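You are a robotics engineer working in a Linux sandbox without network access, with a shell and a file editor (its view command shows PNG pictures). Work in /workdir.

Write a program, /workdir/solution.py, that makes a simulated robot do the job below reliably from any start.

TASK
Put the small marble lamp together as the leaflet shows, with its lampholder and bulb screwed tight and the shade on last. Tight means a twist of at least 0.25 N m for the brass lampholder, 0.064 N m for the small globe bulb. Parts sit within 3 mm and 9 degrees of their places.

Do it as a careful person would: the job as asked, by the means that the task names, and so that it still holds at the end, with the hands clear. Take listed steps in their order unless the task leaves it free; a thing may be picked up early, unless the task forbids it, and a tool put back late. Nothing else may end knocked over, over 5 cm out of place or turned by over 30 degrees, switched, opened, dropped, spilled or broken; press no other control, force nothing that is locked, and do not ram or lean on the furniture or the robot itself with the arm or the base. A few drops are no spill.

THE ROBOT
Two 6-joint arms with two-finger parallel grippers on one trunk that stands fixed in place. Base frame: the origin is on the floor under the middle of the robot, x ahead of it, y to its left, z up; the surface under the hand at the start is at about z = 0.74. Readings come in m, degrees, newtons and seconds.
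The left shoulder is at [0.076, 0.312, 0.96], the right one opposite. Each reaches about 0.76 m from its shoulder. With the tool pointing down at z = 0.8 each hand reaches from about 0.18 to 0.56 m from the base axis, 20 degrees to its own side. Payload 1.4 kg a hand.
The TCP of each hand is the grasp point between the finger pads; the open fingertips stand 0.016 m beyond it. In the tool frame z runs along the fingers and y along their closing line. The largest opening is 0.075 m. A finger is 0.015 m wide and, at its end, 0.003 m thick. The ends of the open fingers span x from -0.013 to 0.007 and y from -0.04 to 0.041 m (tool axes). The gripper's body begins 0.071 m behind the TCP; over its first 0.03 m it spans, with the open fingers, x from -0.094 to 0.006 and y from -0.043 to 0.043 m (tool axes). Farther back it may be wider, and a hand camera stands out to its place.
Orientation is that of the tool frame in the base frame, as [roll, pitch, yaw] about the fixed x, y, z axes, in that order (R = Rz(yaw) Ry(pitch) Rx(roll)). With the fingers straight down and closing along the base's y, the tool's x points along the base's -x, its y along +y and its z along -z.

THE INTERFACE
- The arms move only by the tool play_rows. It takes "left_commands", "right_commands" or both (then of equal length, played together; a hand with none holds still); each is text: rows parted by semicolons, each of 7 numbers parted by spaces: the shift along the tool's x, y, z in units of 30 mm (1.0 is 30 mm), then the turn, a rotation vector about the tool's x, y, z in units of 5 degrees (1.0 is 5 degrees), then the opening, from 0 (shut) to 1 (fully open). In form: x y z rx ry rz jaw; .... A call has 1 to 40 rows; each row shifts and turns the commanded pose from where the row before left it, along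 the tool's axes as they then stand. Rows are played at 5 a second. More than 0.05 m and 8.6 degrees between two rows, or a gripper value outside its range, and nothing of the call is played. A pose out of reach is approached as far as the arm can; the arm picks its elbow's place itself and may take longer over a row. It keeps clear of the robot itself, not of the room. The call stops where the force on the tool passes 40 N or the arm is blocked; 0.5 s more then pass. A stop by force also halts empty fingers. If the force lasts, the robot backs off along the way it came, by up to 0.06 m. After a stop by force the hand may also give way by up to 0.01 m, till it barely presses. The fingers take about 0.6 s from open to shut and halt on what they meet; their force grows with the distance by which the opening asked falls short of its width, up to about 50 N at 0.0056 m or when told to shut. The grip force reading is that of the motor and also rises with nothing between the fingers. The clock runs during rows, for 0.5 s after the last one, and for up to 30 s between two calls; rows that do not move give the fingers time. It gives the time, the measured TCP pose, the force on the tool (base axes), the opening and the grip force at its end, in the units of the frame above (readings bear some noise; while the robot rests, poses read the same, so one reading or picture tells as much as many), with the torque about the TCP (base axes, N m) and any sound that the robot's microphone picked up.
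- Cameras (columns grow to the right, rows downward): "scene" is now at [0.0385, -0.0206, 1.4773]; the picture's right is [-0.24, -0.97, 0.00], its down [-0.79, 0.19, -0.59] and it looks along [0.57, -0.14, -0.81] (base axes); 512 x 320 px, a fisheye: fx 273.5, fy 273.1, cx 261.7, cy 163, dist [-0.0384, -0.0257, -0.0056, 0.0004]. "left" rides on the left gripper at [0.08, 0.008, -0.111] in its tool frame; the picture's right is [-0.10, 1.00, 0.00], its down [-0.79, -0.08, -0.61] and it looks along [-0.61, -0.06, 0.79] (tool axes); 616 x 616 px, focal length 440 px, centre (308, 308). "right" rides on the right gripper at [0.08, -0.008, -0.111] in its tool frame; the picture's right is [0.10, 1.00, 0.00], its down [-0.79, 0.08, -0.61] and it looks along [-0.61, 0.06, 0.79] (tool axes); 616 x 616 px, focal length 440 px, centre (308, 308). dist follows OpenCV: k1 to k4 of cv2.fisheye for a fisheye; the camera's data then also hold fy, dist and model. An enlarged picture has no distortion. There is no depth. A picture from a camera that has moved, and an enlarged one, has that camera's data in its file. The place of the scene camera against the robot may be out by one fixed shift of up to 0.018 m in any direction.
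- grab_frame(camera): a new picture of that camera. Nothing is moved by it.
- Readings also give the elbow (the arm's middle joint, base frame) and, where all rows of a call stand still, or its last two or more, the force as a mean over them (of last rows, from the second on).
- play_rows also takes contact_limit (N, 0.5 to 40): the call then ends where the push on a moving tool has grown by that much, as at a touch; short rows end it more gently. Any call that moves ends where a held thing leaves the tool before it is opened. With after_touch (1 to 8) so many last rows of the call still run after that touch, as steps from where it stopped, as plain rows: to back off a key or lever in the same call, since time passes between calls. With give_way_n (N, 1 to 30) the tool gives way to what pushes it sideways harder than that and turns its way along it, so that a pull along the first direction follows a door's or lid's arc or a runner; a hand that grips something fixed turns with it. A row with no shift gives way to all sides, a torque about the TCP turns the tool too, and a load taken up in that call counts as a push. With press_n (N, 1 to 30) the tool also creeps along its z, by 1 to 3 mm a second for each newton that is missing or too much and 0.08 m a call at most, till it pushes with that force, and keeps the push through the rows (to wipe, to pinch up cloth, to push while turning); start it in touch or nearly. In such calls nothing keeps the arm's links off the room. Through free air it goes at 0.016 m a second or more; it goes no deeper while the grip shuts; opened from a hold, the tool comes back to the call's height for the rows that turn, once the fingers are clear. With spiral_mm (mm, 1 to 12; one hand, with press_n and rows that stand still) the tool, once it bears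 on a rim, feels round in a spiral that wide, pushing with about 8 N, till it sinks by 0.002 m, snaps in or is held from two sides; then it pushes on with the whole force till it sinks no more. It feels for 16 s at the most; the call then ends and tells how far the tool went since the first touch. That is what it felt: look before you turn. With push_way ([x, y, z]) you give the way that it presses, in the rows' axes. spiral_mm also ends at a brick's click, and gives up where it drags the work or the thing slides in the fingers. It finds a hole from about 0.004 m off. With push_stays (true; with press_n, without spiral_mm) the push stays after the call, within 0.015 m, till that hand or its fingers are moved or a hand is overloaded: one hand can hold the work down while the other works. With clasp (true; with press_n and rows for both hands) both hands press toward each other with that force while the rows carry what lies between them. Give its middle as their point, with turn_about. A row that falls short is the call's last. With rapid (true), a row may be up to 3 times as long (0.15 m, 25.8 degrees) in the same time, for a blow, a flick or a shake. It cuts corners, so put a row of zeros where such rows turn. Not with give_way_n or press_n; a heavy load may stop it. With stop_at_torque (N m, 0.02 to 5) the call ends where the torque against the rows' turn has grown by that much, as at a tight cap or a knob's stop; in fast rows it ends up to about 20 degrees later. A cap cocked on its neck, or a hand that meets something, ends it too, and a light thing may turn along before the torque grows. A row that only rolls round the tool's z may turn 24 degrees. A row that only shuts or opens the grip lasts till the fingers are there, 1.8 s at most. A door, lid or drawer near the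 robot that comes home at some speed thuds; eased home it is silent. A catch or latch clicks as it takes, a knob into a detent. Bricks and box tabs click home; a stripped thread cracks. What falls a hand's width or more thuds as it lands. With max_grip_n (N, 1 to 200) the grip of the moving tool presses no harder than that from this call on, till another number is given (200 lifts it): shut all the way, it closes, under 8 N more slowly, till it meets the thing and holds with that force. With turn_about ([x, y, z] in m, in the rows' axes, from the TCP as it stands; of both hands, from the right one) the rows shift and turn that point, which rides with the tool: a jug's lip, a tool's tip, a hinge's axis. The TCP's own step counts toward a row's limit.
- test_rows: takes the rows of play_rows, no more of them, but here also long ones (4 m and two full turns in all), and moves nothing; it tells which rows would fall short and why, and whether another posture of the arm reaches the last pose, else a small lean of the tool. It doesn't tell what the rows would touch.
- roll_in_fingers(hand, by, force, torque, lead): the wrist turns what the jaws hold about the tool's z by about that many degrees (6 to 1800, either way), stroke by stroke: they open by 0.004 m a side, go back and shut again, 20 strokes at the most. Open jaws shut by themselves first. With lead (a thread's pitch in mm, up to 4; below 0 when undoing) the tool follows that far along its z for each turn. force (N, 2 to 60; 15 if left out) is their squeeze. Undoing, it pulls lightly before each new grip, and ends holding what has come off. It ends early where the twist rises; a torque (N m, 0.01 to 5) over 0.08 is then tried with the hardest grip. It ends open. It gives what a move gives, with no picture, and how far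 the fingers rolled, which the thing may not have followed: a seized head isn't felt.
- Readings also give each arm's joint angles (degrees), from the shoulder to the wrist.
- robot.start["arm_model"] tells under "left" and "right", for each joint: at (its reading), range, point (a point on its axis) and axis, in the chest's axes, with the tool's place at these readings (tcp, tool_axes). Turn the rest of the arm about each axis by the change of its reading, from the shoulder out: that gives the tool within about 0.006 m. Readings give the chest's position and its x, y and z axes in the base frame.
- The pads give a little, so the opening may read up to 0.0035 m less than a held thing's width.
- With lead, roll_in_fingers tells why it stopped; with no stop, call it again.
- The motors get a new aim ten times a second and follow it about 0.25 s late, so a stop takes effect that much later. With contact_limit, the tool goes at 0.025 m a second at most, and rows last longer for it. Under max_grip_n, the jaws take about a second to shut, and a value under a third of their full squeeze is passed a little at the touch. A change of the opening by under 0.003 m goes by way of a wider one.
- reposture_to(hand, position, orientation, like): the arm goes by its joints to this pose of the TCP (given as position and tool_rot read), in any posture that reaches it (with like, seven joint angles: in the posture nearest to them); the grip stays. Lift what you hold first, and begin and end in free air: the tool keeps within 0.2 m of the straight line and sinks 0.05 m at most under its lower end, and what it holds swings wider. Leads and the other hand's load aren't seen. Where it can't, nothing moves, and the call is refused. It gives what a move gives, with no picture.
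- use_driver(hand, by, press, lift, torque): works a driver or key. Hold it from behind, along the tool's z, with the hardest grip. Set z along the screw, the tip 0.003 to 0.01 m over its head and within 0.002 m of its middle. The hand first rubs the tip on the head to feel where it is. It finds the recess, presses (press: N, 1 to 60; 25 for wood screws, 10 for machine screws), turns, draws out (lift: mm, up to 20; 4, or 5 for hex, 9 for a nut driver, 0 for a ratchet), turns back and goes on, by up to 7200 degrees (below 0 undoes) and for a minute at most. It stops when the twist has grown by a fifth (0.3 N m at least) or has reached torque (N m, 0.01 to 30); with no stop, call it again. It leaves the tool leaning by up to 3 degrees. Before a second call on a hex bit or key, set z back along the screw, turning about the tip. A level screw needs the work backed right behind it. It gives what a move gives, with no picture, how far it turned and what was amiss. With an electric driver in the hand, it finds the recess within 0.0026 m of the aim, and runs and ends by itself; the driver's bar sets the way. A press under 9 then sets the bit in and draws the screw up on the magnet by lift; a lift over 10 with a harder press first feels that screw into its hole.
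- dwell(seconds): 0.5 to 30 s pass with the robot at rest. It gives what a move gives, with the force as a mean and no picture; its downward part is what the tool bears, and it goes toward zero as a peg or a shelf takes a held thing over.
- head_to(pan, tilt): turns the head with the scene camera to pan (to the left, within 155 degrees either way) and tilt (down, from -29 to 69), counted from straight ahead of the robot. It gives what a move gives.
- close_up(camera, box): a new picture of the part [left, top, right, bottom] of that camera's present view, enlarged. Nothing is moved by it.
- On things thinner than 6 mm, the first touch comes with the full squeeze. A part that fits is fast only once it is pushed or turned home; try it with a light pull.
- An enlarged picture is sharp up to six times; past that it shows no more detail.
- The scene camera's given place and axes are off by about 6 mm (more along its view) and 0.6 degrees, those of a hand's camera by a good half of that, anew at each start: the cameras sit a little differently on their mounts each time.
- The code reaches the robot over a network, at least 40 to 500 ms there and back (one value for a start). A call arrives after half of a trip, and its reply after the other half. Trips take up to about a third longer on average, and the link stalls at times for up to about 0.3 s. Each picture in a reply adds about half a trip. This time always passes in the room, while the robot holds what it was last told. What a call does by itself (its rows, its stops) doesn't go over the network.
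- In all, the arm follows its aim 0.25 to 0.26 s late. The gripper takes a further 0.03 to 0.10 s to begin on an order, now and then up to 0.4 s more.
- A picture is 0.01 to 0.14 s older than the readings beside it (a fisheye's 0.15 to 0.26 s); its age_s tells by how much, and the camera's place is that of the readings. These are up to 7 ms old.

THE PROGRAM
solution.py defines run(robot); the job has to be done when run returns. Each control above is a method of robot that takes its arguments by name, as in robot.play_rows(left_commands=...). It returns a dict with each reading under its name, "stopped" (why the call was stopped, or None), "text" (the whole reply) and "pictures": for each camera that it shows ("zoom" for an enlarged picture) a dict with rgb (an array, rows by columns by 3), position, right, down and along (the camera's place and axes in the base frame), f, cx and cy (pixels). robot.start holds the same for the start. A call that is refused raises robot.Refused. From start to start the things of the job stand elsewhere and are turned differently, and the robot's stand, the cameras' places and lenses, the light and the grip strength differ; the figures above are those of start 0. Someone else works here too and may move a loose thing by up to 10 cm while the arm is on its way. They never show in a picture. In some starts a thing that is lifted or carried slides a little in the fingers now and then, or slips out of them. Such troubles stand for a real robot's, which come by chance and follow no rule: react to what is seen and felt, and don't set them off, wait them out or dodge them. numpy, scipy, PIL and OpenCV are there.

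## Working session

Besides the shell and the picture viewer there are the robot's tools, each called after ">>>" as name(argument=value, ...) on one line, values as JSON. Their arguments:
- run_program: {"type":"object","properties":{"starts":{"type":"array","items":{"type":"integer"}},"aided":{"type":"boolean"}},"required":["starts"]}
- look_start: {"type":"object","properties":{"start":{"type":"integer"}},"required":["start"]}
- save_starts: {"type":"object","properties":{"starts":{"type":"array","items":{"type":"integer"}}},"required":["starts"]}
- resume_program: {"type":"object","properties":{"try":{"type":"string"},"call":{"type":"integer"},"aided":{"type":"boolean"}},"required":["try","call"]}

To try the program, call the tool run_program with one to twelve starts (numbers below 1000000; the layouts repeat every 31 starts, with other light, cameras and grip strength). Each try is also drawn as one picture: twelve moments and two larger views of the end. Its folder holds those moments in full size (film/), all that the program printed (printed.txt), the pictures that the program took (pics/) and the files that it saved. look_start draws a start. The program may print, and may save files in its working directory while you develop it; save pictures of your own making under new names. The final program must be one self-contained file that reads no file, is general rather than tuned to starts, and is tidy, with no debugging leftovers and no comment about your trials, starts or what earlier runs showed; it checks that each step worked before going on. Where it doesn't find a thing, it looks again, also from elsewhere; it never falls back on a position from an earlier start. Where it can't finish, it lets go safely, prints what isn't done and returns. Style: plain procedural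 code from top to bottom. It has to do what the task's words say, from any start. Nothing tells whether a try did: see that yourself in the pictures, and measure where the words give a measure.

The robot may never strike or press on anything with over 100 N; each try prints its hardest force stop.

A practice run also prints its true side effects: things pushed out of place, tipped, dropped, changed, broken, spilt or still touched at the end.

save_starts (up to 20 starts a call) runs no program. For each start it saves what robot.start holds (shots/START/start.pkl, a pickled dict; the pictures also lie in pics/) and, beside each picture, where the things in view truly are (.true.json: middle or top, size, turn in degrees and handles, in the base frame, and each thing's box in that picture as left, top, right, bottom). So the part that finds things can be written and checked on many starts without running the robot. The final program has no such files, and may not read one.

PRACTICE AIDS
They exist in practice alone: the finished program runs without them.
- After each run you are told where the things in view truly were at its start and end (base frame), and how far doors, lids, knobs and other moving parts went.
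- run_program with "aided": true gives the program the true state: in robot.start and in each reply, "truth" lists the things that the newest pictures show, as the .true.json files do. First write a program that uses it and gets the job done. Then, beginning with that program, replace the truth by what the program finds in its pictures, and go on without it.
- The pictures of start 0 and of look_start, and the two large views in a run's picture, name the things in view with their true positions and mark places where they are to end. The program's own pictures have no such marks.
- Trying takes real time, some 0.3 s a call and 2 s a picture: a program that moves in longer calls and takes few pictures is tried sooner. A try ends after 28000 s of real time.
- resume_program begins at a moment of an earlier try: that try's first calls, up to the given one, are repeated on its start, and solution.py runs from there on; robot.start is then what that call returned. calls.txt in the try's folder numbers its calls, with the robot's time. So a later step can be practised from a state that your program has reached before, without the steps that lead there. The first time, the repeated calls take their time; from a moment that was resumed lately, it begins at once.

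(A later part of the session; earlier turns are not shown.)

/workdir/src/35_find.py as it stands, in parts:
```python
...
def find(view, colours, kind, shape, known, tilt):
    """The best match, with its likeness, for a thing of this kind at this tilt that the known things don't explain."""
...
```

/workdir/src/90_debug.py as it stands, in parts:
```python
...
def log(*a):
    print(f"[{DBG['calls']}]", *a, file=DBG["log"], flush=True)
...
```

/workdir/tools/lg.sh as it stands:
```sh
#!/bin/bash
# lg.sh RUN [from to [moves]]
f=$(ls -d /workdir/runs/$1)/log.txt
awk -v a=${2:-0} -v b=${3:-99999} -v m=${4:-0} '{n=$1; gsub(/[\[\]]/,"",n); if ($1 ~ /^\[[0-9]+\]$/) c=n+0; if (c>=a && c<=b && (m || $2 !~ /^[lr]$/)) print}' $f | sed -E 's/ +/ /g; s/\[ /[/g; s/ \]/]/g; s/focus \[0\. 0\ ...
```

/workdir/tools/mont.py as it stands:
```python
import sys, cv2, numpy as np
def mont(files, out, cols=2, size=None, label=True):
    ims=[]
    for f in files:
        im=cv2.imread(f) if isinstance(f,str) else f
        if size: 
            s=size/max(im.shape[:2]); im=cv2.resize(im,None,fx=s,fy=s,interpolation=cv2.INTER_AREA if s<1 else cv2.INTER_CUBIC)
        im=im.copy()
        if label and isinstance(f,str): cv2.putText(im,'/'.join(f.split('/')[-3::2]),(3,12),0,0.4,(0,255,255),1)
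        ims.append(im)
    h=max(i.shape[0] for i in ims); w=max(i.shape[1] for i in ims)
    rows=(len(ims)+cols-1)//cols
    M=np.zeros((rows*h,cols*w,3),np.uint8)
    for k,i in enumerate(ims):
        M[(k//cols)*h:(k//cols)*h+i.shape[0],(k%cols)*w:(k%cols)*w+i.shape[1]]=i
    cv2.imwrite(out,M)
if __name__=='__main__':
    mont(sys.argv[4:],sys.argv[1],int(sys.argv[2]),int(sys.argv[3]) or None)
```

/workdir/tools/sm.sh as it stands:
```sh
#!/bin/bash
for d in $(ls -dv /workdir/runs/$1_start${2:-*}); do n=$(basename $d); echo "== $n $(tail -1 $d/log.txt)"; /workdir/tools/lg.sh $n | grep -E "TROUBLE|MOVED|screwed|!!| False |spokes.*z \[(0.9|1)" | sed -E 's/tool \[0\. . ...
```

>>> run_program(starts=[35,40,44,46,31,45], aided=true)

```text
start 35: the program ran to its end; ended at 1176 s after 943 calls; force stops 0; side effects: none; picture: runs/038_start35/film.png
truly, at the start (base frame, m): tall marble taper middle [0.346, 0.059, 0.77], turned 69.0 degrees; brass band middle [0.44, 0.265, 0.757], turned -90.0 degrees; brass band middle [0.44, 0.195, 0.757], turned -90.0 degrees; brass band middle [0.44, 0.125, 0.757], turned -90.0 degrees; green marble block middle [0.328, 0.244, 0.747], turned -40.0 degrees; green marble block middle [0.303, 0.17, 0.747], turned -29.0 degrees; flared marble block middle [0.281, -0.31, 0.765], turned -69.0 degrees; small linen lampshade middle [0.434, -0.281, 0.785], turned -32.0 degrees; brass lampholder middle [0.263, -0.218, 0.759], turned 64.0 degrees; small globe bulb middle [0.53, -0.456, 0.772], turned -118.0 degrees; marble lamp foot middle [0.355, -0.08, 0.835], turned -90.0 degrees; leaflet middle [0.67, 0.019, 0.873], turned -87.0 degrees
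truly, at the end (base frame, m): tall marble taper middle [0.355, -0.08, 0.794], turned 90.0 degrees; brass band middle [0.355, -0.08, 0.826], turned 180.0 degrees; flared marble block middle [0.355, -0.08, 0.892], turned 89.0 degrees; small linen lampshade middle [0.356, -0.081, 0.978], turned 3.0 degrees; brass lampholder middle [0.355, -0.08, 0.936], turned 16.0 degrees; small globe bulb middle [0.355, -0.08, 0.971], turned -12.0 degrees; model shelf middle [0.305, 0.905, 0.757], turned 0.0 degrees
After 4 of 10 parts: the green isn't where it should be.
After 9 of 10 parts: the shade doesn't sit right.
After 9 of 10 parts: the shade doesn't sit right.
After 9 of 10 parts: the shade doesn't sit right.
After 9 of 10 parts: the shade doesn't sit right.
After 9 of 10 parts: the shade doesn't sit right.
After 9 of 10 parts: the shade doesn't sit right.
After 9 of 10 parts: the shade doesn't sit right.
After 9 of 10 parts: the shade doesn't sit right.
Not fitted: shade.

start 40: the program ran to its end; ended at 1170 s after 833 calls; force stops 0; side effects: none; picture: runs/038_start40/film.png
truly, at the start (base frame, m): tall marble taper middle [0.345, 0.125, 0.77], turned -117.0 degrees; brass band middle [0.54, 0.315, 0.757], turned -90.0 degrees; brass band middle [0.54, 0.245, 0.757], turned -90.0 degrees; brass band middle [0.54, 0.175, 0.757], turned -90.0 degrees; green marble block middle [0.455, 0.266, 0.747], turned -163.0 degrees; green marble block middle [0.394, 0.402, 0.747], turned -165.0 degrees; flared marble block middle [0.342, 0.034, 0.765], turned 6.0 degrees; small linen lampshade middle [0.588, -0.354, 0.785], turned -151.0 degrees; brass lampholder middle [0.319, -0.074, 0.759], turned -84.0 degrees; small globe bulb middle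 [0.344, -0.29, 0.772], turned -163.0 degrees; marble lamp foot middle [0.455, -0.03, 0.835], turned -90.0 degrees
truly, at the end (base frame, m): tall marble taper middle [0.455, -0.029, 0.794], turned -90.0 degrees; brass band middle [0.455, -0.03, 0.826], turned 179.0 degrees; brass band middle [0.455, -0.03, 0.864], turned 179.0 degrees; brass band middle [0.455, -0.03, 0.845], turned 180.0 degrees; green marble block middle [0.455, -0.03, 0.836], turned 89.0 degrees; green marble block middle [0.455, -0.03, 0.855], turned -1.0 degrees; small linen lampshade middle [0.455, -0.028, 0.978], turned -86.0 degrees; brass lampholder middle [0.455, -0.03, 0.936], turned -127.0 degrees; small globe bulb middle [0.455, -0.03, 0.971], turned -29.0 degrees
After 7 of 10 parts: the right arm stopped: stopped in row 1 (right hand): the held thing left the tool; the commanded pose is now the measured one.
After 9 of 10 parts: the shade doesn't sit right.
The lamp is put together.

start 44: the program ran to its end; ended at 879 s after 700 calls; force stops 0; side effects: none; picture: runs/038_start44/film.png
truly, at the start (base frame, m): tall marble taper middle [0.609, -0.007, 0.77], turned -150.0 degrees; brass band middle [0.54, 0.315, 0.757], turned -90.0 degrees; brass band middle [0.54, 0.245, 0.757], turned -90.0 degrees; brass band middle [0.54, 0.175, 0.757], turned -90.0 degrees; green marble block middle [0.284, 0.158, 0.747], turned -2.0 degrees; green marble block middle [0.357, 0.354, 0.747], turned 179.0 degrees; flared marble block middle [0.413, -0.268, 0.765], turned -94.0 degrees; small linen lampshade middle [0.549, -0.297, 0.785], turned -86.0 degrees; brass lampholder middle [0.314, 0.047, 0.759], turned -127.0 degrees; small globe bulb middle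 [0.556, -0.171, 0.772], turned 69.0 degrees; marble lamp foot middle [0.455, -0.03, 0.835], turned -90.0 degrees
truly, at the end (base frame, m): tall marble taper middle [0.455, -0.031, 0.794], turned 179.0 degrees; brass band middle [0.455, -0.031, 0.845], turned 180.0 degrees; brass band middle [0.455, -0.03, 0.864], turned 179.0 degrees; brass band middle [0.455, -0.03, 0.826], turned 180.0 degrees; green marble block middle [0.455, -0.03, 0.836], turned 0.0 degrees; green marble block middle [0.455, -0.03, 0.855], turned -1.0 degrees; flared marble block middle [0.455, -0.03, 0.892], turned -1.0 degrees; small linen lampshade middle [0.456, -0.03, 0.978], turned 32.0 degrees; brass lampholder middle [0.455, -0.03, 0.936], turned -146.0 degrees; small globe bulb middle [0.455, -0.03, 0.971], turned 175.0 degrees
The lamp is put together.

start 46: the program ran to its end; ended at 2401 s after 1379 calls; force stops 0; side effects: none; picture: runs/038_start46/film.png
truly, at the start (base frame, m): tall marble taper middle [0.389, 0.455, 0.77], turned -42.0 degrees; brass band middle [0.44, 0.315, 0.757], turned -90.0 degrees; brass band middle [0.44, 0.245, 0.757], turned -90.0 degrees; brass band middle [0.44, 0.175, 0.757], turned -90.0 degrees; green marble block middle [0.306, 0.228, 0.747], turned -160.0 degrees; green marble block middle [0.511, 0.063, 0.747], turned -115.0 degrees; flared marble block middle [0.221, -0.028, 0.765], turned 107.0 degrees; small linen lampshade middle [0.464, -0.434, 0.785], turned 100.0 degrees; brass lampholder middle [0.21, -0.223, 0.759], turned 4.0 degrees; small globe bulb middle [0.386, -0.162, 0.772], turned 179.0 degrees; marble lamp foot middle [0.355, -0.03, 0.835], turned -90.0 degrees; leaflet middle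 [0.681, -0.084, 0.873], turned -83.0 degrees
truly, at the end (base frame, m): 
After 0 of 10 parts: the taper isn't between the fingers.
After 2 of 10 parts: the green isn't where it should be.
After 7 of 10 parts: the right arm stopped: stopped in row 21 (right hand): the held thing left the tool; the commanded pose is now the measured one.
After 7 of 10 parts: no hand can bring the holder to the lamp.
After 7 of 10 parts: no hand can bring the holder to the lamp.
After 7 of 10 parts: no hand can bring the holder to the lamp.
After 7 of 10 parts: no hand can bring the holder to the lamp.
After 7 of 10 parts: no hand can bring the holder to the lamp.
After 7 of 10 parts: no hand can bring the holder to the lamp.
After 7 of 10 parts: no hand can bring the holder to the lamp.
Not fitted: holder, bulb, shade.

start 31: the program ran to its end; ended at 880 s after 711 calls; force stops 0; side effects: none; picture: runs/038_start31/film.png
truly, at the start (base frame, m): tall marble taper middle [0.612, 0.143, 0.77], turned 130.0 degrees; brass band middle [0.54, 0.315, 0.757], turned -90.0 degrees; brass band middle [0.54, 0.245, 0.757], turned -90.0 degrees; brass band middle [0.54, 0.175, 0.757], turned -90.0 degrees; green marble block middle [0.684, 0.233, 0.747], turned 110.0 degrees; green marble block middle [0.332, 0.318, 0.747], turned -158.0 degrees; flared marble block middle [0.301, -0.144, 0.765], turned -124.0 degrees; small linen lampshade middle [0.532, -0.312, 0.785], turned -80.0 degrees; brass lampholder middle [0.553, -0.156, 0.759], turned 78.0 degrees; small globe bulb middle [0.351, -0.49, 0.772], turned 176.0 degrees
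truly, at the end (base frame, m): tall marble taper middle [0.455, -0.03, 0.794], turned 90.0 degrees; brass band middle [0.455, -0.03, 0.845], turned -180.0 degrees; brass band middle [0.455, -0.03, 0.826], turned 180.0 degrees; brass band middle [0.455, -0.03, 0.864], turned 179.0 degrees; green marble block middle [0.455, -0.03, 0.855], turned 0.0 degrees; green marble block middle [0.455, -0.03, 0.836], turned -180.0 degrees; flared marble block middle [0.455, -0.03, 0.892], turned -91.0 degrees; small linen lampshade middle [0.456, -0.029, 0.978], turned 31.0 degrees; brass lampholder middle [0.455, -0.03, 0.936], turned 146.0 degrees; small globe bulb middle [0.455, -0.03, 0.971], turned -33.0 degrees
The lamp is put together.

start 45: the program ran to its end; ended at 1330 s after 824 calls; force stops 0; side effects: none; picture: runs/038_start45/film.png
truly, at the start (base frame, m): tall marble taper middle [0.357, 0.012, 0.77], turned 121.0 degrees; brass band middle [0.44, 0.215, 0.757], turned -90.0 degrees; brass band middle [0.44, 0.145, 0.757], turned -90.0 degrees; brass band middle [0.44, 0.075, 0.757], turned -90.0 degrees; green marble block middle [0.39, 0.316, 0.747], turned -39.0 degrees; green marble block middle [0.274, 0.116, 0.747], turned 88.0 degrees; flared marble block middle [0.47, -0.084, 0.765], turned 58.0 degrees; small linen lampshade middle [0.29, -0.342, 0.785], turned -107.0 degrees; brass lampholder middle [0.21, -0.183, 0.759], turned 132.0 degrees; small globe bulb middle [0.471, -0.468, 0.772], turned 138.0 degrees; marble lamp foot middle [0.355, -0.13, 0.835], turned -90.0 degrees; leaflet middle [0.656, 0.006, 0.873], turned -81.0 degrees
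truly, at the end (base frame, m): tall marble taper middle [0.355, -0.13, 0.794], turned 90.0 degrees; flared marble block middle [0.355, -0.13, 0.892], turned 90.0 degrees; small linen lampshade middle [0.354, -0.355, 0.785], turned -105.0 degrees; brass lampholder middle [0.355, -0.13, 0.936], turned 118.0 degrees; model shelf middle [0.305, 0.855, 0.757], turned 0.0 degrees; model end panel middle [0.43, 0.838, 0.782], turned -180.0 degrees
After 7 of 10 parts: the right arm has no free way.
After 8 of 10 parts: the bulb doesn't go down.
After 8 of 10 parts: the bulb isn't between the fingers.
After 8 of 10 parts: the bulb isn't in sight.
After 8 of 10 parts: the bulb isn't in sight.
After 8 of 10 parts: the bulb isn't in sight.
After 8 of 10 parts: the bulb isn't in sight.
After 8 of 10 parts: the bulb isn't in sight.
After 8 of 10 parts: no hand can take the bulb.
Not fitted: bulb, shade.
```

```bash
cd /workdir; c=$(grep -m1 "step 9" runs/038_start35/log.txt | tr -d '[]' | cut -d' ' -f1); tools/lg.sh 038_start35 $c $((c+110)) | grep -v -E "^\[[0-9]+\] (leaflet|foot|tray|ring|survey)" | cut -c1-230
```

```text
[658] look right bulb True [bulb 0.89/79 0.86/50] tool [0.2 0.1 0.2 0. -0.1 0.] focus [-0. -0.2 1.4 0.] TRUE yaw -12.0 tilt 0 z [0.939 1.003] diff [-5.5 -6.8 1.4]
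[658] ==== step 9 shade
[660] look right shade True [shade 0.72/139] tool [0. -0.6 -0.7 0.1 -0.2 -0.] focus [0.1 0.9 0. 0.1] TRUE yaw -32.0 tilt 0 z [0.74 0.83] diff [-4. -7.2 0.]
[665] look right shade True [shade 0.93/178] tool [0.6 0.3 0.8 0.1 -0.5 -0.] focus [0. -0.1 -0.1 0.1] TRUE yaw -32.0 tilt 0 z [0.74 0.83] diff [-4. -7.3 -0.]
[672] look right foot True [foot 0.00/0 0.71/335 shade 0.92/170 0.68/199] tool [-0.2 -0.2 0.5 0.4 0.4 -0.] focus [-0. 0. -0. 0.] TRUE yaw -90.0 tilt 0 z [0.74 0.931] diff [-5.5 -6.6 36.5]
[672] held [348. -86.4 1026.4] yaw 119.3 lean 1.0 in hand [0.8 1.1 0.1 0.3 -0.4 0.] to lamp [-1.5 0.2 286.4] TRUE yaw 32.0 tilt 1 z [1.026 1.118] diff [-5.8 -7.1 -0.6]
[673] spokes 119.3 -> 121.8 TRUE yaw 32.0 tilt 1 z [1.026 1.118] diff [-5.8 -7.1 -0.6]
[677] look right foot True [foot 0.00/0 0.75/322 shade 0.95/173 0.83/186] tool [0.3 -0.5 -0.1 0.3 0.1 -0.] focus [-0. 0. -0. 0.] TRUE yaw -90.0 tilt 0 z [0.74 0.931] diff [-5.5 -6.6 36.5]
[677] held [350.2 -85.4 1008.6] yaw 119.5 lean 0.6 in hand [0.2 0. 0.9 0. -0.3 -0.2] to lamp [0.7 1.2 268.6] TRUE yaw 30.0 tilt 1 z [1.008 1.101] diff [-6. -6.9 -1.4]
[678] spokes 119.5 -> 138.0 TRUE yaw 30.0 tilt 1 z [1.008 1.101] diff [-6. -6.9 -1.4]
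[681] look right foot True [foot 0.00/0 0.74/313 shade 0.97/171 0.90/134] tool [-0.2 -0.2 0.1 0.3 0.1 -0.] focus [-0. 0. -0. 0.] TRUE yaw -90.0 tilt 0 z [0.74 0.931] diff [-5.5 -6.6 36.5]
[681] held [349.1 -86.3 1010.1] yaw 119.8 lean 0.3 in hand [0. 0. 0.2 -0.1 -0. -0.1] to lamp [-0.4 0.3 270.1] TRUE yaw 12.0 tilt 1 z [1.01 1.103] diff [-5.9 -6.6 -0.9]
[682] spokes 119.8 -> 119.8 TRUE yaw 12.0 tilt 1 z [1.01 1.103] diff [-5.9 -6.6 -0.9]
[702] look right shade True [shade 0.94/162 0.69/134] tool [-1.2 -0.5 0.3 0.1 -0.5 -0.1] focus [-0.3 -1.1 0.2 -0.7] TRUE yaw 9.0 tilt 0 z [0.933 1.023] diff [-6.6 -7.7 0.2]
[705] spokes 118.9 -> 98.9 TRUE yaw 9.0 tilt 0 z [0.933 1.023] diff [-6.6 -7.7 0.2]
[705] TROUBLE the shade doesnt sit right [assemble fit_part]
[714] spokes 98.9 -> 98.9 TRUE yaw 9.0 tilt 0 z [0.933 1.023] diff [-6.6 -7.7 0.2]
[714] shade [349.2 -87.7 933.2] yaw 98.9 lean 0.2 0.81 TRUE yaw 9.0 tilt 0 z [0.933 1.023] diff [-6.6 -7.7 0.2]
[714] ==== step 9 shade
[717] look left shade True [shade 0.84/140] tool [-0.1 0.9 0.4 -0.4 -0.3 0.] focus [-0.9 -1.4 -0.7 -1.3] TRUE yaw 9.0 tilt 0 z [0.933 1.023] diff [-7.4 -9.2 -0.4]
[723] look left shade True [shade 0.85/179] tool [-0.4 0.1 0. 0. 0.3 -0.] focus [0.5 0.1 0. 0.2] TRUE yaw 9.0 tilt 0 z [0.933 1.023] diff [-7.1 -9. -0.4]
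[735] look left shade True [shade 0.89/156 0.78/183] tool [0.5 -0.8 1.5 0.2 0.1 -0.1] focus [-0.3 -0.6 0.8 -0.3] TRUE yaw 4.0 tilt 0 z [0.933 1.023] diff [-5.8 -5.2 0.8]
[738] spokes 119.3 -> 99.8 TRUE yaw 4.0 tilt 0 z [0.933 1.023] diff [-5.8 -5.2 0.8]
[738] TROUBLE the shade doesnt sit right [assemble fit_part]
[747] spokes 99.8 -> 92.3 TRUE yaw 4.0 tilt 0 z [0.933 1.023] diff [-5.8 -5.2 0.8]
[747] shade [349.2 -87.2 933.8] yaw 92.3 lean 0.1 0.81 TRUE yaw 4.0 tilt 0 z [0.933 1.023] diff [-5.8 -5.2 0.8]
[747] ==== step 9 shade
[750] look right shade True [shade 0.82/136] tool [-0.8 -0.6 0.4 0.3 -0.2 -0.1] focus [0.9 1.7 -1.5 1.7] TRUE yaw 4.0 tilt 0 z [0.933 1.023] diff [-4.9 -3.4 -0.7]
[755] look right shade True [shade 0.88/173] tool [-0.3 0.4 -0.2 -0.2 0. 0.] focus [-0.2 -0.5 0.9 -0.5] TRUE yaw 4.0 tilt 0 z [0.933 1.023] diff [-5.1 -4. 0.2]
[766] look right shade True [shade 0.90/162 0.67/120] tool [0.4 -0.3 0.2 -0.1 -0. 0.] focus [-0.2 -0.1 0.2 -0.2] TRUE yaw 8.0 tilt 0 z [0.933 1.023] diff [-5.7 -8.7 0.2]
```

```bash
cd /workdir; grep -H "spokes" runs/03[138]_*/log.txt | grep -E "z \[(0.9|1)" | sed -E 's/runs.//; s/.log.txt//; s/TRUE \[[^]]*\]//; s/diff.*//; s/tilt [0-9]+//' | awk '{d=$5-$7-90; d=d-120*int((d+1260)/120)+1200; printf "%s %s err %.0f;", $1, $9, d} NR%4==0 {print ""}'; ls runs/038_start35/pics | grep png | awk -F_ '$1>735 && $1<790' | tr '\n' ' '
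```

```text
031_start10:[717] [1.026, err -8;031_start10:[724] [1.007, err -7;031_start10:[729] [1.011, err -7;031_start10:[750] [0.933, err -0;
031_start10:[759] [0.933, err -0;031_start10:[783] [0.933, err -0;031_start12:[688] [1.021, err 0;031_start12:[692] [1.012, err 1;
031_start12:[713] [0.933, err 1;031_start2:[689] [1.024, err -7;031_start2:[694] [1.01, err -7;031_start2:[715] [0.933, err -1;
031_start2:[724] [0.933, err -1;031_start2:[745] [0.933, err -1;031_start2:[754] [0.933, err -1;031_start2:[773] [0.933, err -2;
031_start2:[782] [0.933, err -1;031_start2:[801] [0.933, err -1;031_start2:[810] [0.933, err -1;031_start2:[828] [0.933, err -0;
031_start2:[837] [0.933, err -0;031_start2:[855] [0.933, err 1;031_start5:[730] [1.026, err -0;031_start5:[735] [1.01, err -0;
031_start5:[743] [1.009, err -0;031_start5:[764] [0.933, err 1;031_start6:[792] [1.016, err -0;031_start6:[797] [1.007, err -0;
031_start6:[821] [0.933, err 2;031_start7:[748] [1.025, err -7;031_start7:[753] [1.011, err -8;031_start7:[757] [1.011, err -7;
031_start7:[761] [1.01, err -6;031_start7:[802] [1.028, err -7;031_start7:[809] [1.012, err -6;031_start7:[812] [1.012, err -6;
031_start7:[833] [0.933, err 0;031_start7:[842] [0.933, err 0;031_start7:[860] [0.933, err -0;031_start8:[680] [1.028, err 1;
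031_start8:[685] [1.01, err 0;031_start8:[706] [0.933, err 1;033_start1:[699] [1.027, err -3;033_start1:[704] [1.009, err -3;
033_start1:[734] [0.933, err -0;033_start11:[672] [1.026, err 0;033_start11:[678] [1.011, err 0;033_start11:[702] [0.933, err 0;
033_start2:[674] [1.025, err -2;033_start2:[679] [1.008, err -2;033_start2:[683] [1.009, err -2;033_start2:[711] [0.933, err -1;
033_start3:[733] [1.024, err -0;033_start3:[738] [1.01, err -0;033_start3:[763] [0.933, err 0;038_start31:[662] [1.026, err -2;
038_start31:[668] [1.009, err -1;038_start31:[676] [1.009, err -1;038_start31:[679] [1.009, err -1;038_start31:[711] [0.933, err 1;
038_start35:[673] [1.026, err -0;038_start35:[678] [1.008, err 18;038_start35:[682] [1.01, err 18;038_start35:[705] [0.933, err -0;
038_start35:[714] [0.933, err -0;038_start35:[738] [0.933, err 6;038_start35:[747] [0.933, err -2;038_start35:[769] [0.933, err 1;
038_start35:[778] [0.933, err 0;038_start35:[802] [0.933, err 17;038_start35:[811] [0.933, err -1;038_start35:[835] [0.933, err 3;
038_start35:[844] [0.933, err -1;038_start35:[868] [0.933, err 6;038_start35:[877] [0.933, err -1;038_start35:[905] [0.933, err 4;
038_start35:[914] [0.933, err 0;038_start35:[943] [0.933, err 18;038_start40:[758] [1.021, err 0;038_start40:[763] [1.01, err -0;
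038_start40:[798] [0.933, err -21;038_start40:[807] [0.933, err -22;038_start40:[833] [0.933, err -0;038_start44:[664] [1.024, err -1;
038_start44:[669] [1.008, err -1;038_start44:[673] [1.008, err -0;038_start44:[700] [0.933, err 1;752_right.png 753_zoom.png 756_zoom.png 757_scene.png 758_zoom.png 759_zoom.png 760_zoom.png 761_zoom.png 762_zoom.png 763_zoom.png 764_zoom.png 765_zoom.png 768_left.png 774_left.png 785_left.png 786_zoom.png 789_zoom.png 
```

```bash
cd /workdir; cat > tools/pic.py <<'E'
import glob,os,sys
def pic_for(run,call):
    """picture file taken by that call"""
    calls=[l.split() for l in open(f'/workdir/runs/{run}/calls.txt')]
    n=[int(c[0]) for c in calls if len(c)>3 and c[3] in('grab_frame','close_up')]
    fs=sorted([f for f in glob.glob(f'/workdir/runs/{run}/pics/*.png') if not os.path.basename(f).startswith('000')],key=lambda f:int(os.path.basename(f).split('_')[0]))
    return fs[n.index(call)+len(fs)-len(n)]
if __name__=='__main__':
    print(*[pic_for(sys.argv[1],int(c)) for c in sys.argv[2:]])
E
python3 tools/mont.py v/a.png 4 450 $(python3 tools/pic.py 038_start35 673 678 705 675) $(python3 tools/pic.py 038_start40 758 798 833 796)
```

```text
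Traceback (most recent call last):
  File "/workdir/tools/pic.py", line 9, in <module>
    print(*[pic_for(sys.argv[1],int(c)) for c in sys.argv[2:]])
            ~~~~~~~^^^^^^^^^^^^^^^^^^^^
  File "/workdir/tools/pic.py", line 7, in pic_for
    return fs[n.index(call)+len(fs)-len(n)]
              ~~~~~~~^^^^^^
ValueError: 675 is not in list
```

View /workdir/v/a.png

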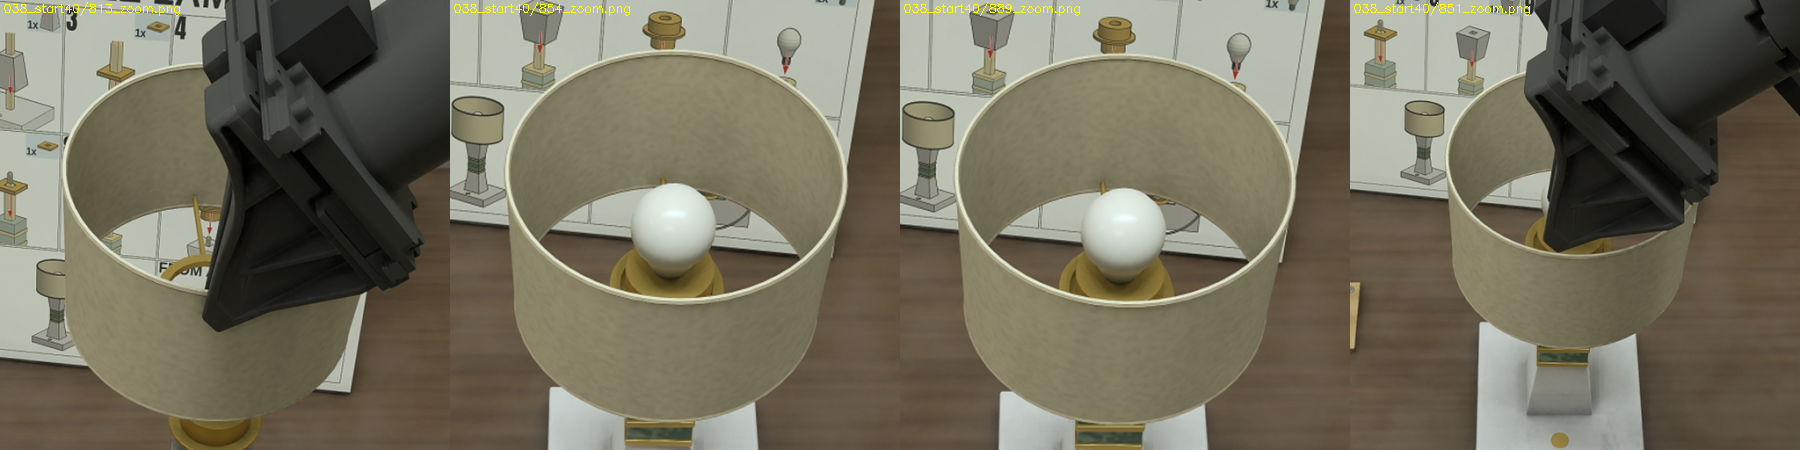

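```bash
cd /workdir; python3 - <<'E'
import sys,re,glob,os
sys.path.insert(0,'tools')
from pic import pic_for
from mont import mont
import cv2
ims=[]
for run in ('038_start35','038_start40','038_start44','038_start31','033_start1','033_start3'):
    L=open(f'runs/{run}/log.txt').read(); L=L[L.index('step 9'):]
    looks=re.findall(r'\[(\d+)\] look (\w+) (\w+) (\w+)',L)
    a=[int(c) for c,h,k,ok in looks if k=='shade'][1]; b=[int(c) for c,h,k,ok in looks if k=='foot'][0]; c=[int(c) for c,h,k,ok in looks if k=='shade' and int(c)>b][0]
    ims+=[cv2.imread(pic_for(run,x)) for x in (a,b-1,c-1)]
mont(ims,'v/a.png',6,300)
E
```

```text
(no output)
```

View /workdir/v/a.png

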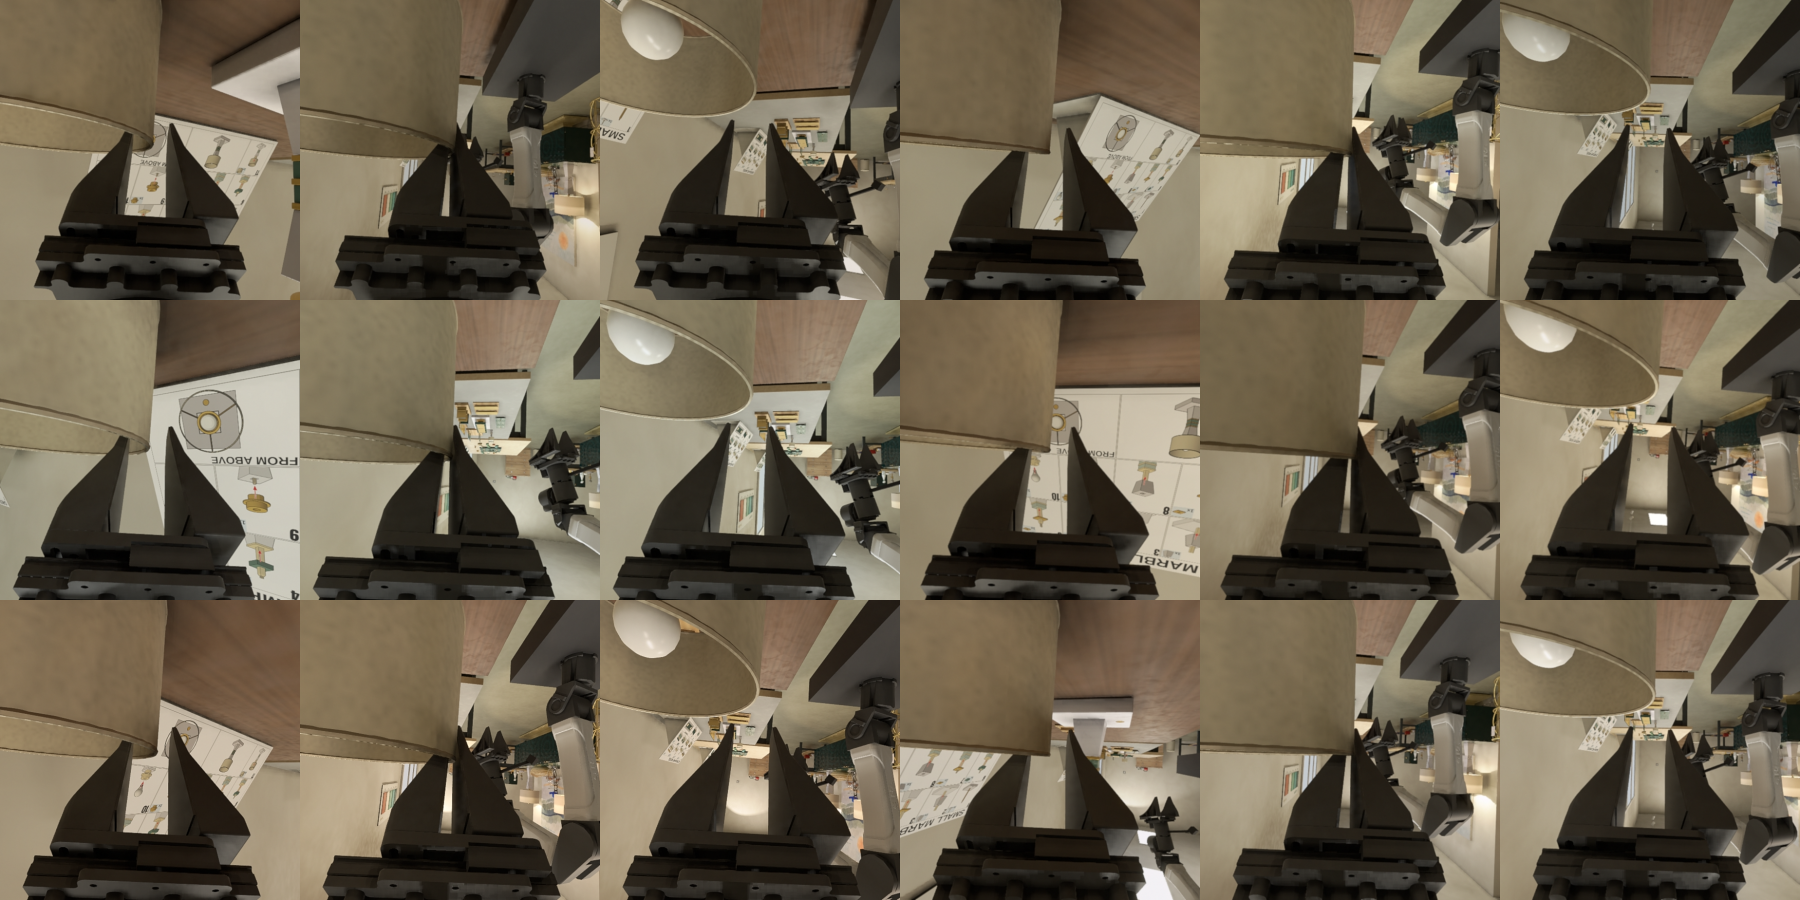

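```bash
cd /workdir; python3 - <<'E'
import re,glob
wrap=lambda d:(d+60)%120-60
for f in sorted(glob.glob('runs/03[01368]_*/log.txt')):
    L=open(f).read()
    m=re.findall(r'\[(\d+)\] spokes (\S+) -> (\S+) +TRUE \[(.*?)\] yaw (\S+) tilt \S+ z \[([\d.]+)',L)
    tab=[round(wrap(float(b)-float(t)-90),1) for c,a,b,p,t,z in m if float(z)<0.75]
    air=[round(wrap(float(a)-float(t)-90),1) for c,a,b,p,t,z in m if float(z)>1]
    i=L.find('step 9'); h=re.findall(r'in hand (\[.*?\])',L[i:]) if i>0 else []
    print(f[5:-8],m[0][3] if m else '',sorted(set(tab)),air[:1],[re.sub(' +',' ',x) for x in h[:2]])
E
```

```text
030_start4  [] [] ['[-2. 1.6 2.7 -0.1 -0.1 -0.3]', '[-0.5 -0. 0.8 -0.2 -0.1 -0.3]']
030_start9  [] [] ['[-3.3 1.7 -0. 0.9 -1.9 -1.4]', '[ 0.6 0.3 0.6 0.1 -0.2 -0.2]']
031_start0 0.532, -0.312, 0.785 [0.0] [] []
031_start1 0.612, -0.254, 0.785 [-1.5, -1.0] [] []
031_start10 0.567, -0.385, 0.785 [-1.2] [-7.8] ['[-3.1 1.9 2.8 0.9 -0.3 -1.3]', '[ 0.3 0.3 1.7 -0.2 -0.1 -0.2]']
031_start11 0.531, -0.497, 0.785 [-1.6, -1.1] [] []
031_start12 0.503, -0.418, 0.785 [0.5] [-3.7] ['[-1.2 1.5 2.5 -0.2 -0.3 0. ]', '[ 0.4 -0.2 0.1 0.1 -0.4 0. ]']
031_start14 0.29, -0.342, 0.785 [0.2, 0.7] [] []
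031_start2 0.499, -0.317, 0.785 [-0.9] [-7.4] ['[-5. -0.5 4.7 -0.8 -0.4 -0.6]', '[-0.3 0.1 0.6 -0.2 -0.1 -0.1]']
031_start3 0.465, -0.344, 0.785 [0.9] [] []
031_start5 0.465, -0.253, 0.785 [0.7] [-4.6] ['[-2.6 1.4 3. 1.1 -1.2 -2.4]', '[-0.8 -0.1 1.7 -0.1 -0. -0.2]']
031_start6 0.528, -0.433, 0.785 [-1.2] [-9.0] ['[-3.6 0.5 5.6 -1.4 -1.5 -0.7]', '[-0.1 0.4 0.3 -0.3 0. -0.4]']
031_start7 0.476, -0.218, 0.785 [-1.3] [-7.1] ['[-2.1 0.7 3.6 0.4 -0.5 -1.6]', '[-1. -0.4 0.8 -0. -0.1 0. ]']
031_start8 0.474, -0.317, 0.785 [-0.1] [-3.8] ['[-2.9 1. 1.4 -0.1 -0.7 -0.4]', '[-0.9 0.4 -0. -0.2 0.1 -0.1]']
033_start0 0.532, -0.312, 0.785 [-0.3, 0.2] [] []
033_start1 0.612, -0.254, 0.785 [-0.9] [-2.7] ['[-0.2 0.5 -0.2 -0.3 -0. -0.2]', '[-0. 0.1 0.5 -0. -0. 0. ]']
033_start11 0.531, -0.497, 0.785 [-1.1] [-6.9] ['[-1.4 0.1 1.8 0.3 -0.7 -0.9]', '[-0.3 0.2 0.5 -0.1 -0.1 -0. ]']
033_start14 0.29, -0.342, 0.785 [0.3] [] []
033_start2 0.499, -0.317, 0.785 [-0.9] [-2.1] ['[-0.4 2.1 1.5 -0. -0.2 -0.2]', '[ 0.1 0.5 0.7 -0.2 -0.3 -0.6]']
033_start3 0.465, -0.344, 0.785 [1.0] [-4.7] ['[-0.8 0.4 2.9 1.1 -0.6 -2.3]', '[-0.2 -0.1 1. 0. 0.1 -0.2]']
036_start14 0.355, -0.125, 1.072 [] [-0.2] ['[-2. 1.1 0.3 -1. -0.7 -0.1]', '[ 0.1 0.2 0.2 0.3 0.3 -0.4]']
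038_start31 0.532, -0.312, 0.785 [0.3] [-1.6] ['[-0.5 2.6 -0.4 0.6 0.1 -0.2]', '[-1.2 0.3 1.1 -0. -0.1 -0.2]']
038_start35 0.434, -0.281, 0.785 [-2.1] [-2.7] ['[ 0.8 1.1 0.1 0.3 -0.4 0. ]', '[ 0.2 0. 0.9 0. -0.3 -0.2]']
038_start40 0.588, -0.354, 0.785 [-0.9] [-5.4] ['[-0.8 2.5 2.4 1.7 -2.7 -1.9]', '[ 0.1 0.3 0.1 0.1 0. -0.2]']
038_start44 0.549, -0.297, 0.785 [0.7] [-0.6] ['[-0.5 1.9 1.4 0.7 -0.5 -2. ]', '[-0.6 0.5 0.5 -0.1 0. -0.1]']
038_start45 0.29, -0.342, 0.785 [0.4, 1.0] [] []
038_start46 0.464, -0.434, 0.785 [0.4] [] []
```

```bash
cd /workdir; tools/sm.sh 038 46 170; tools/sm.sh 038 45 170; tools/lg.sh 038_start46 28 48 1 | cut -c1-200 | grep -v -E "^\[[0-9]+\] (leaflet|foot|tray|ring|survey)"
```

```text
== 038_start46 [1379] real 4273 cpu 476 routes 36
[46] TROUBLE the taper isnt between the fingers [take check_hold]
[148] ** MOVED green marble block [0.364 0.201 0.747] -161.0 0
[148] look left green False [green 0.77/53 green 0.03/122] 
[150] look left green False [green 0.83/53 green 0.01/122] 
[150] TROUBLE the green isnt where it should be [take check_look]
[356] ** MOVED flared marble block [0.28 0.157 0.765] 165.0 0
[411] !! play_rows stopped in row 21 right hand: the held thing left the tool
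[411] TROUBLE the right arm stopped: stopped in row 21 right hand: the held thing left the tool
[416] ** MOVED brass lampholder [0.348 -0.214 0.759] -122.0 180
[494] ** MOVED brass lampholder [0.284 0.243 0.759] -155.0 180
[536] TROUBLE no hand can bring the holder to the lamp [assemble fit_part]
[600] ** MOVED brass lampholder [0.283 0.197 0.759] -144.0 180
[626] ** MOVED brass lampholder [0.28 0.153 0.759] -144.0 180
[671] TROUBLE no hand can bring the holder to the lamp [assemble fit_part]
[807] ** MOVED brass lampholder [0.285 0.328 0.759] -133.0 180
[819] TROUBLE no hand can bring the holder to the lamp [assemble fit_part]
[847] ** MOVED brass lampholder [0.321 0.194 0.759] 77.0 180
[882] ** MOVED brass lampholder [0.324 0.243 0.759] 92.0 180
[910] ** MOVED brass lampholder [0.322 0.235 0.759] -31.0 180
[944] ** MOVED brass lampholder [0.362 -0.289 0.759] -47.0 180
[964] TROUBLE no hand can bring the holder to the lamp [assemble fit_part]
[1022] ** MOVED brass lampholder [0.483 -0.242 0.759] -24.0 180
[1095] TROUBLE no hand can bring the holder to the lamp [assemble fit_part]
[1122] ** MOVED brass lampholder [0.479 -0.244 0.759] -25.0 180
[1161] ** MOVED brass lampholder [0.487 -0.241 0.759] -9.0 180
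[1231] TROUBLE no hand can bring the holder to the lamp [assemble fit_part]
== 038_start45 [824] real 2620 cpu 92 routes 7
[17] ** MOVED small linen lampshade [0.315 -0.347 0.785] -106.0 0
[21] ** MOVED small linen lampshade [0.354 -0.355 0.785] -105.0 0
[334] TROUBLE the right arm has no free way [put_down travel route]
[362] ** MOVED brass lampholder [0.282 0.074 0.759] 127.0 0
[538] screwed 102 median 0.07 last [0.06 0.18 0.11 0.18 0.14 0.28 0.41 0.44]
[606] TROUBLE the bulb doesnt go down [slide_on]
[647] !! play_rows None heard: thud
[656] screwed 6 median 0.05 last [0.03 0.07 0.06 0.04 0.02 0.06]
[656] TROUBLE the bulb isnt between the fingers [screw_in grip_anew check_hold]
[659] ** MOVED small globe bulb [0.163 -0.443 0.756] -175.0 71
[680] TROUBLE the bulb isnt in sight [take]
[823] TROUBLE no hand can take the bulb [take]
[28] fingers [0.76 1.0] [6.1 -1. -0.4 0.1 0.4 0.2]
[28] look left foot True [foot 0.83/347] tool [-0.2 -1.2 0.6 0.1 0.1 -0.3] focus [-0. 0. 0. 0.] TRUE yaw -90.0 tilt 0 z [0.74 0.931] diff [-9.7 3.1 -0.]
[29] l t77 n15 true [342.3 102.8 899.2] yaw -88.9 lag [-0.5 -0.4 -0.7 0.1 0.2 0.] F [-0.1 -0.4 -0.3] T [0.04 -0.02 0.03] Tz -0.01 o 65.0 g 0.1 
[30] fingers [0.85 0.86] [5.9 -0.9 -0.4 0.1 0.4 0.3]
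[30] look left foot True [foot 0.91/281] tool [0.1 0.5 1.4 -0. -0.1 0.3] focus [-0. 0. 0. 0.] TRUE yaw -90.0 tilt 0 z [0.74 0.931] diff [-9.7 3.1 -0.]
[31] l t81 n11 true [303. 85.6 878.6] yaw -68.9 lag [1. 0.6 -1.3 0.1 -0.2 0.] F [0.9 -0.2 -1.] T [-0.08 0.03 -0.07] Tz 0.05 o 60.0 g 0.2 
[32] fingers [0.58 0.89] [5.9 -0.9 -0.4 0.1 0.4 0.3]
[32] look left foot True [foot 0.84/407] tool [0.4 1.1 -0.5 0.2 0.1 0.1] focus [-0. 0. 0. 0.] TRUE yaw -90.0 tilt 0 z [0.74 0.931] diff [-9.7 3.1 -0.]
[32] ==== step 0 taper
[33] l t88 n27 true [371.9 465.8 844.1] yaw -41.1 lag [0.7 0.3 -0.9 0.1 0.2 0.] F [0.7 -0.1 -0.6] T [-0.02 0.06 0.01] Tz 0.01 o 62.3 g 0.0 
[34] look left taper True [taper 0.95/146] tool [1.8 0.2 -2.2 -1. -0.2 0.1] focus [-0.7 -0.1 0. -0.4] TRUE yaw -42.0 tilt 0 z [0.74 0.8] diff [-10.9 4.5 0.]
[35] l t89 n1 true [371.2 466.1 832.] yaw -41.6 lag [1.1 0.5 1. 0.1 -0.1 -0.2] F [-0.1 0.2 0.5] T [-0.02 0.07 -0.13] Tz -0.02 o 62.3 g 0.0 
[36] l t90 n1 true [371.4 464.9 819.8] yaw -41.8 lag [1.5 -0.6 0.8 0.1 -0.3 -0.4] F [0.2 -0.1 0.2] T [-0.01 0.08 -0.18] Tz -0.04 o 62.3 g 0.0 
[37] l t91 n1 true [370.9 465.9 808.7] yaw -41.3 lag [1.4 -0.2 1.7 0.3 -0.2 -0.1] F [0.6 -0.5 0.3] T [0.11 0.11 0.06] Tz -0.02 o 62.3 g 0.1 
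[38] l t92 n1 true [370.3 466. 800.8] yaw -41.2 lag [0.8 -0. -0.2 -0.1 -0.1 0.1] F [0.7 -0.2 -0.5] T [0.01 0.01 0.1] Tz 0.03 o 62.3 g 0.1 
[39] look left taper True [taper 0.95/146] tool [-0.5 0.6 -0.1 0. -0.2 0.1] focus [0.5 -0.7 0. -0.] TRUE yaw -42.0 tilt 0 z [0.74 0.8] diff [-10.4 3.7 0.1]
[40] l t93 n1 true [370.4 464.9 800.3] yaw -42.0 lag [-0.1 -0.2 -0.1 -0.3 -0.2 -0.4] F [-1. 0.7 0.5] T [-0.12 -0.05 -0.33] Tz -0.02 o 62.3 g 0.1 
[41] l t94 n1 true [371.3 464.6 799.] yaw -41.3 lag [-0.1 -0.7 -1.3 -0.2 -0.2 -0.1] F [0.2 0. -0.7] T [-0.06 -0.1 -0.] Tz -0.01 o 62.3 g 0.1 
[42] l t95 n1 true [370.9 464.6 799.] yaw -41.3 lag [-0.5 -1. -2.1 -0.2 -0.1 0.1] F [0.5 -0.2 -1.3] T [-0.04 -0.15 0.14] Tz 0.0 o 62.3 g 0.1 
[43] l t96 n1 true [370.9 464.6 799.] yaw -41.3 lag [-0.8 -1.4 -2.9 -0.3 -0.1 0.3] F [1.4 -0.8 -2.2] T [0.03 -0.19 0.42] Tz -0.01 o 62.3 g 0.1 
[44] l t97 n1 true [371. 464.6 800.2] yaw -41.7 lag [-1. -1.6 -2.4 -0.3 0.1 -0.1] F [0.5 -0.4 -1.4] T [-0.02 -0.11 0.1] Tz -0.01 o 62.3 g 0.0 
[45] l t99 n2 true [372.1 465.8 802.] yaw -41.8 lag [0.2 -0.5 -0.6 -0.1 0. -0.1] F [0.3 -0.1 -0.4] T [-0.01 0. -0.] Tz -0.01 o 38.4 g 45.7 {max_grip_n: 50}
[46] l t100 n3 true [377.6 466.4 848.2] yaw -41.9 lag [5.1 0.6 6.3 -0. -1.7 -0.2] F [0.4 -0. 1.6] T [0. 0.02 -0.01] Tz -0.01 o 23.3 g 0.0 
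[46] TROUBLE the taper isnt between the fingers [assemble fit_part take check_hold]
[47] l t102 n2 true [376.4 467.2 848.] yaw -41.8 lag [-0.9 0.7 -0.1 0.1 -0.2 0.] F [-0.8 0.4 0.2] T [-0.03 -0.11 -0.03] Tz -0.02 o 61.9 g 0.1 
[48] l t109 n24 true [171.3 559.3 979.5] yaw 49.6 lag [1.4 -0.6 -0.7 0.1 -0.1 -0.4] F [0.7 -0.2 -0.6] T [0.09 0.07 -0.01] Tz 0.02 o 61.9 g 0.0 
```

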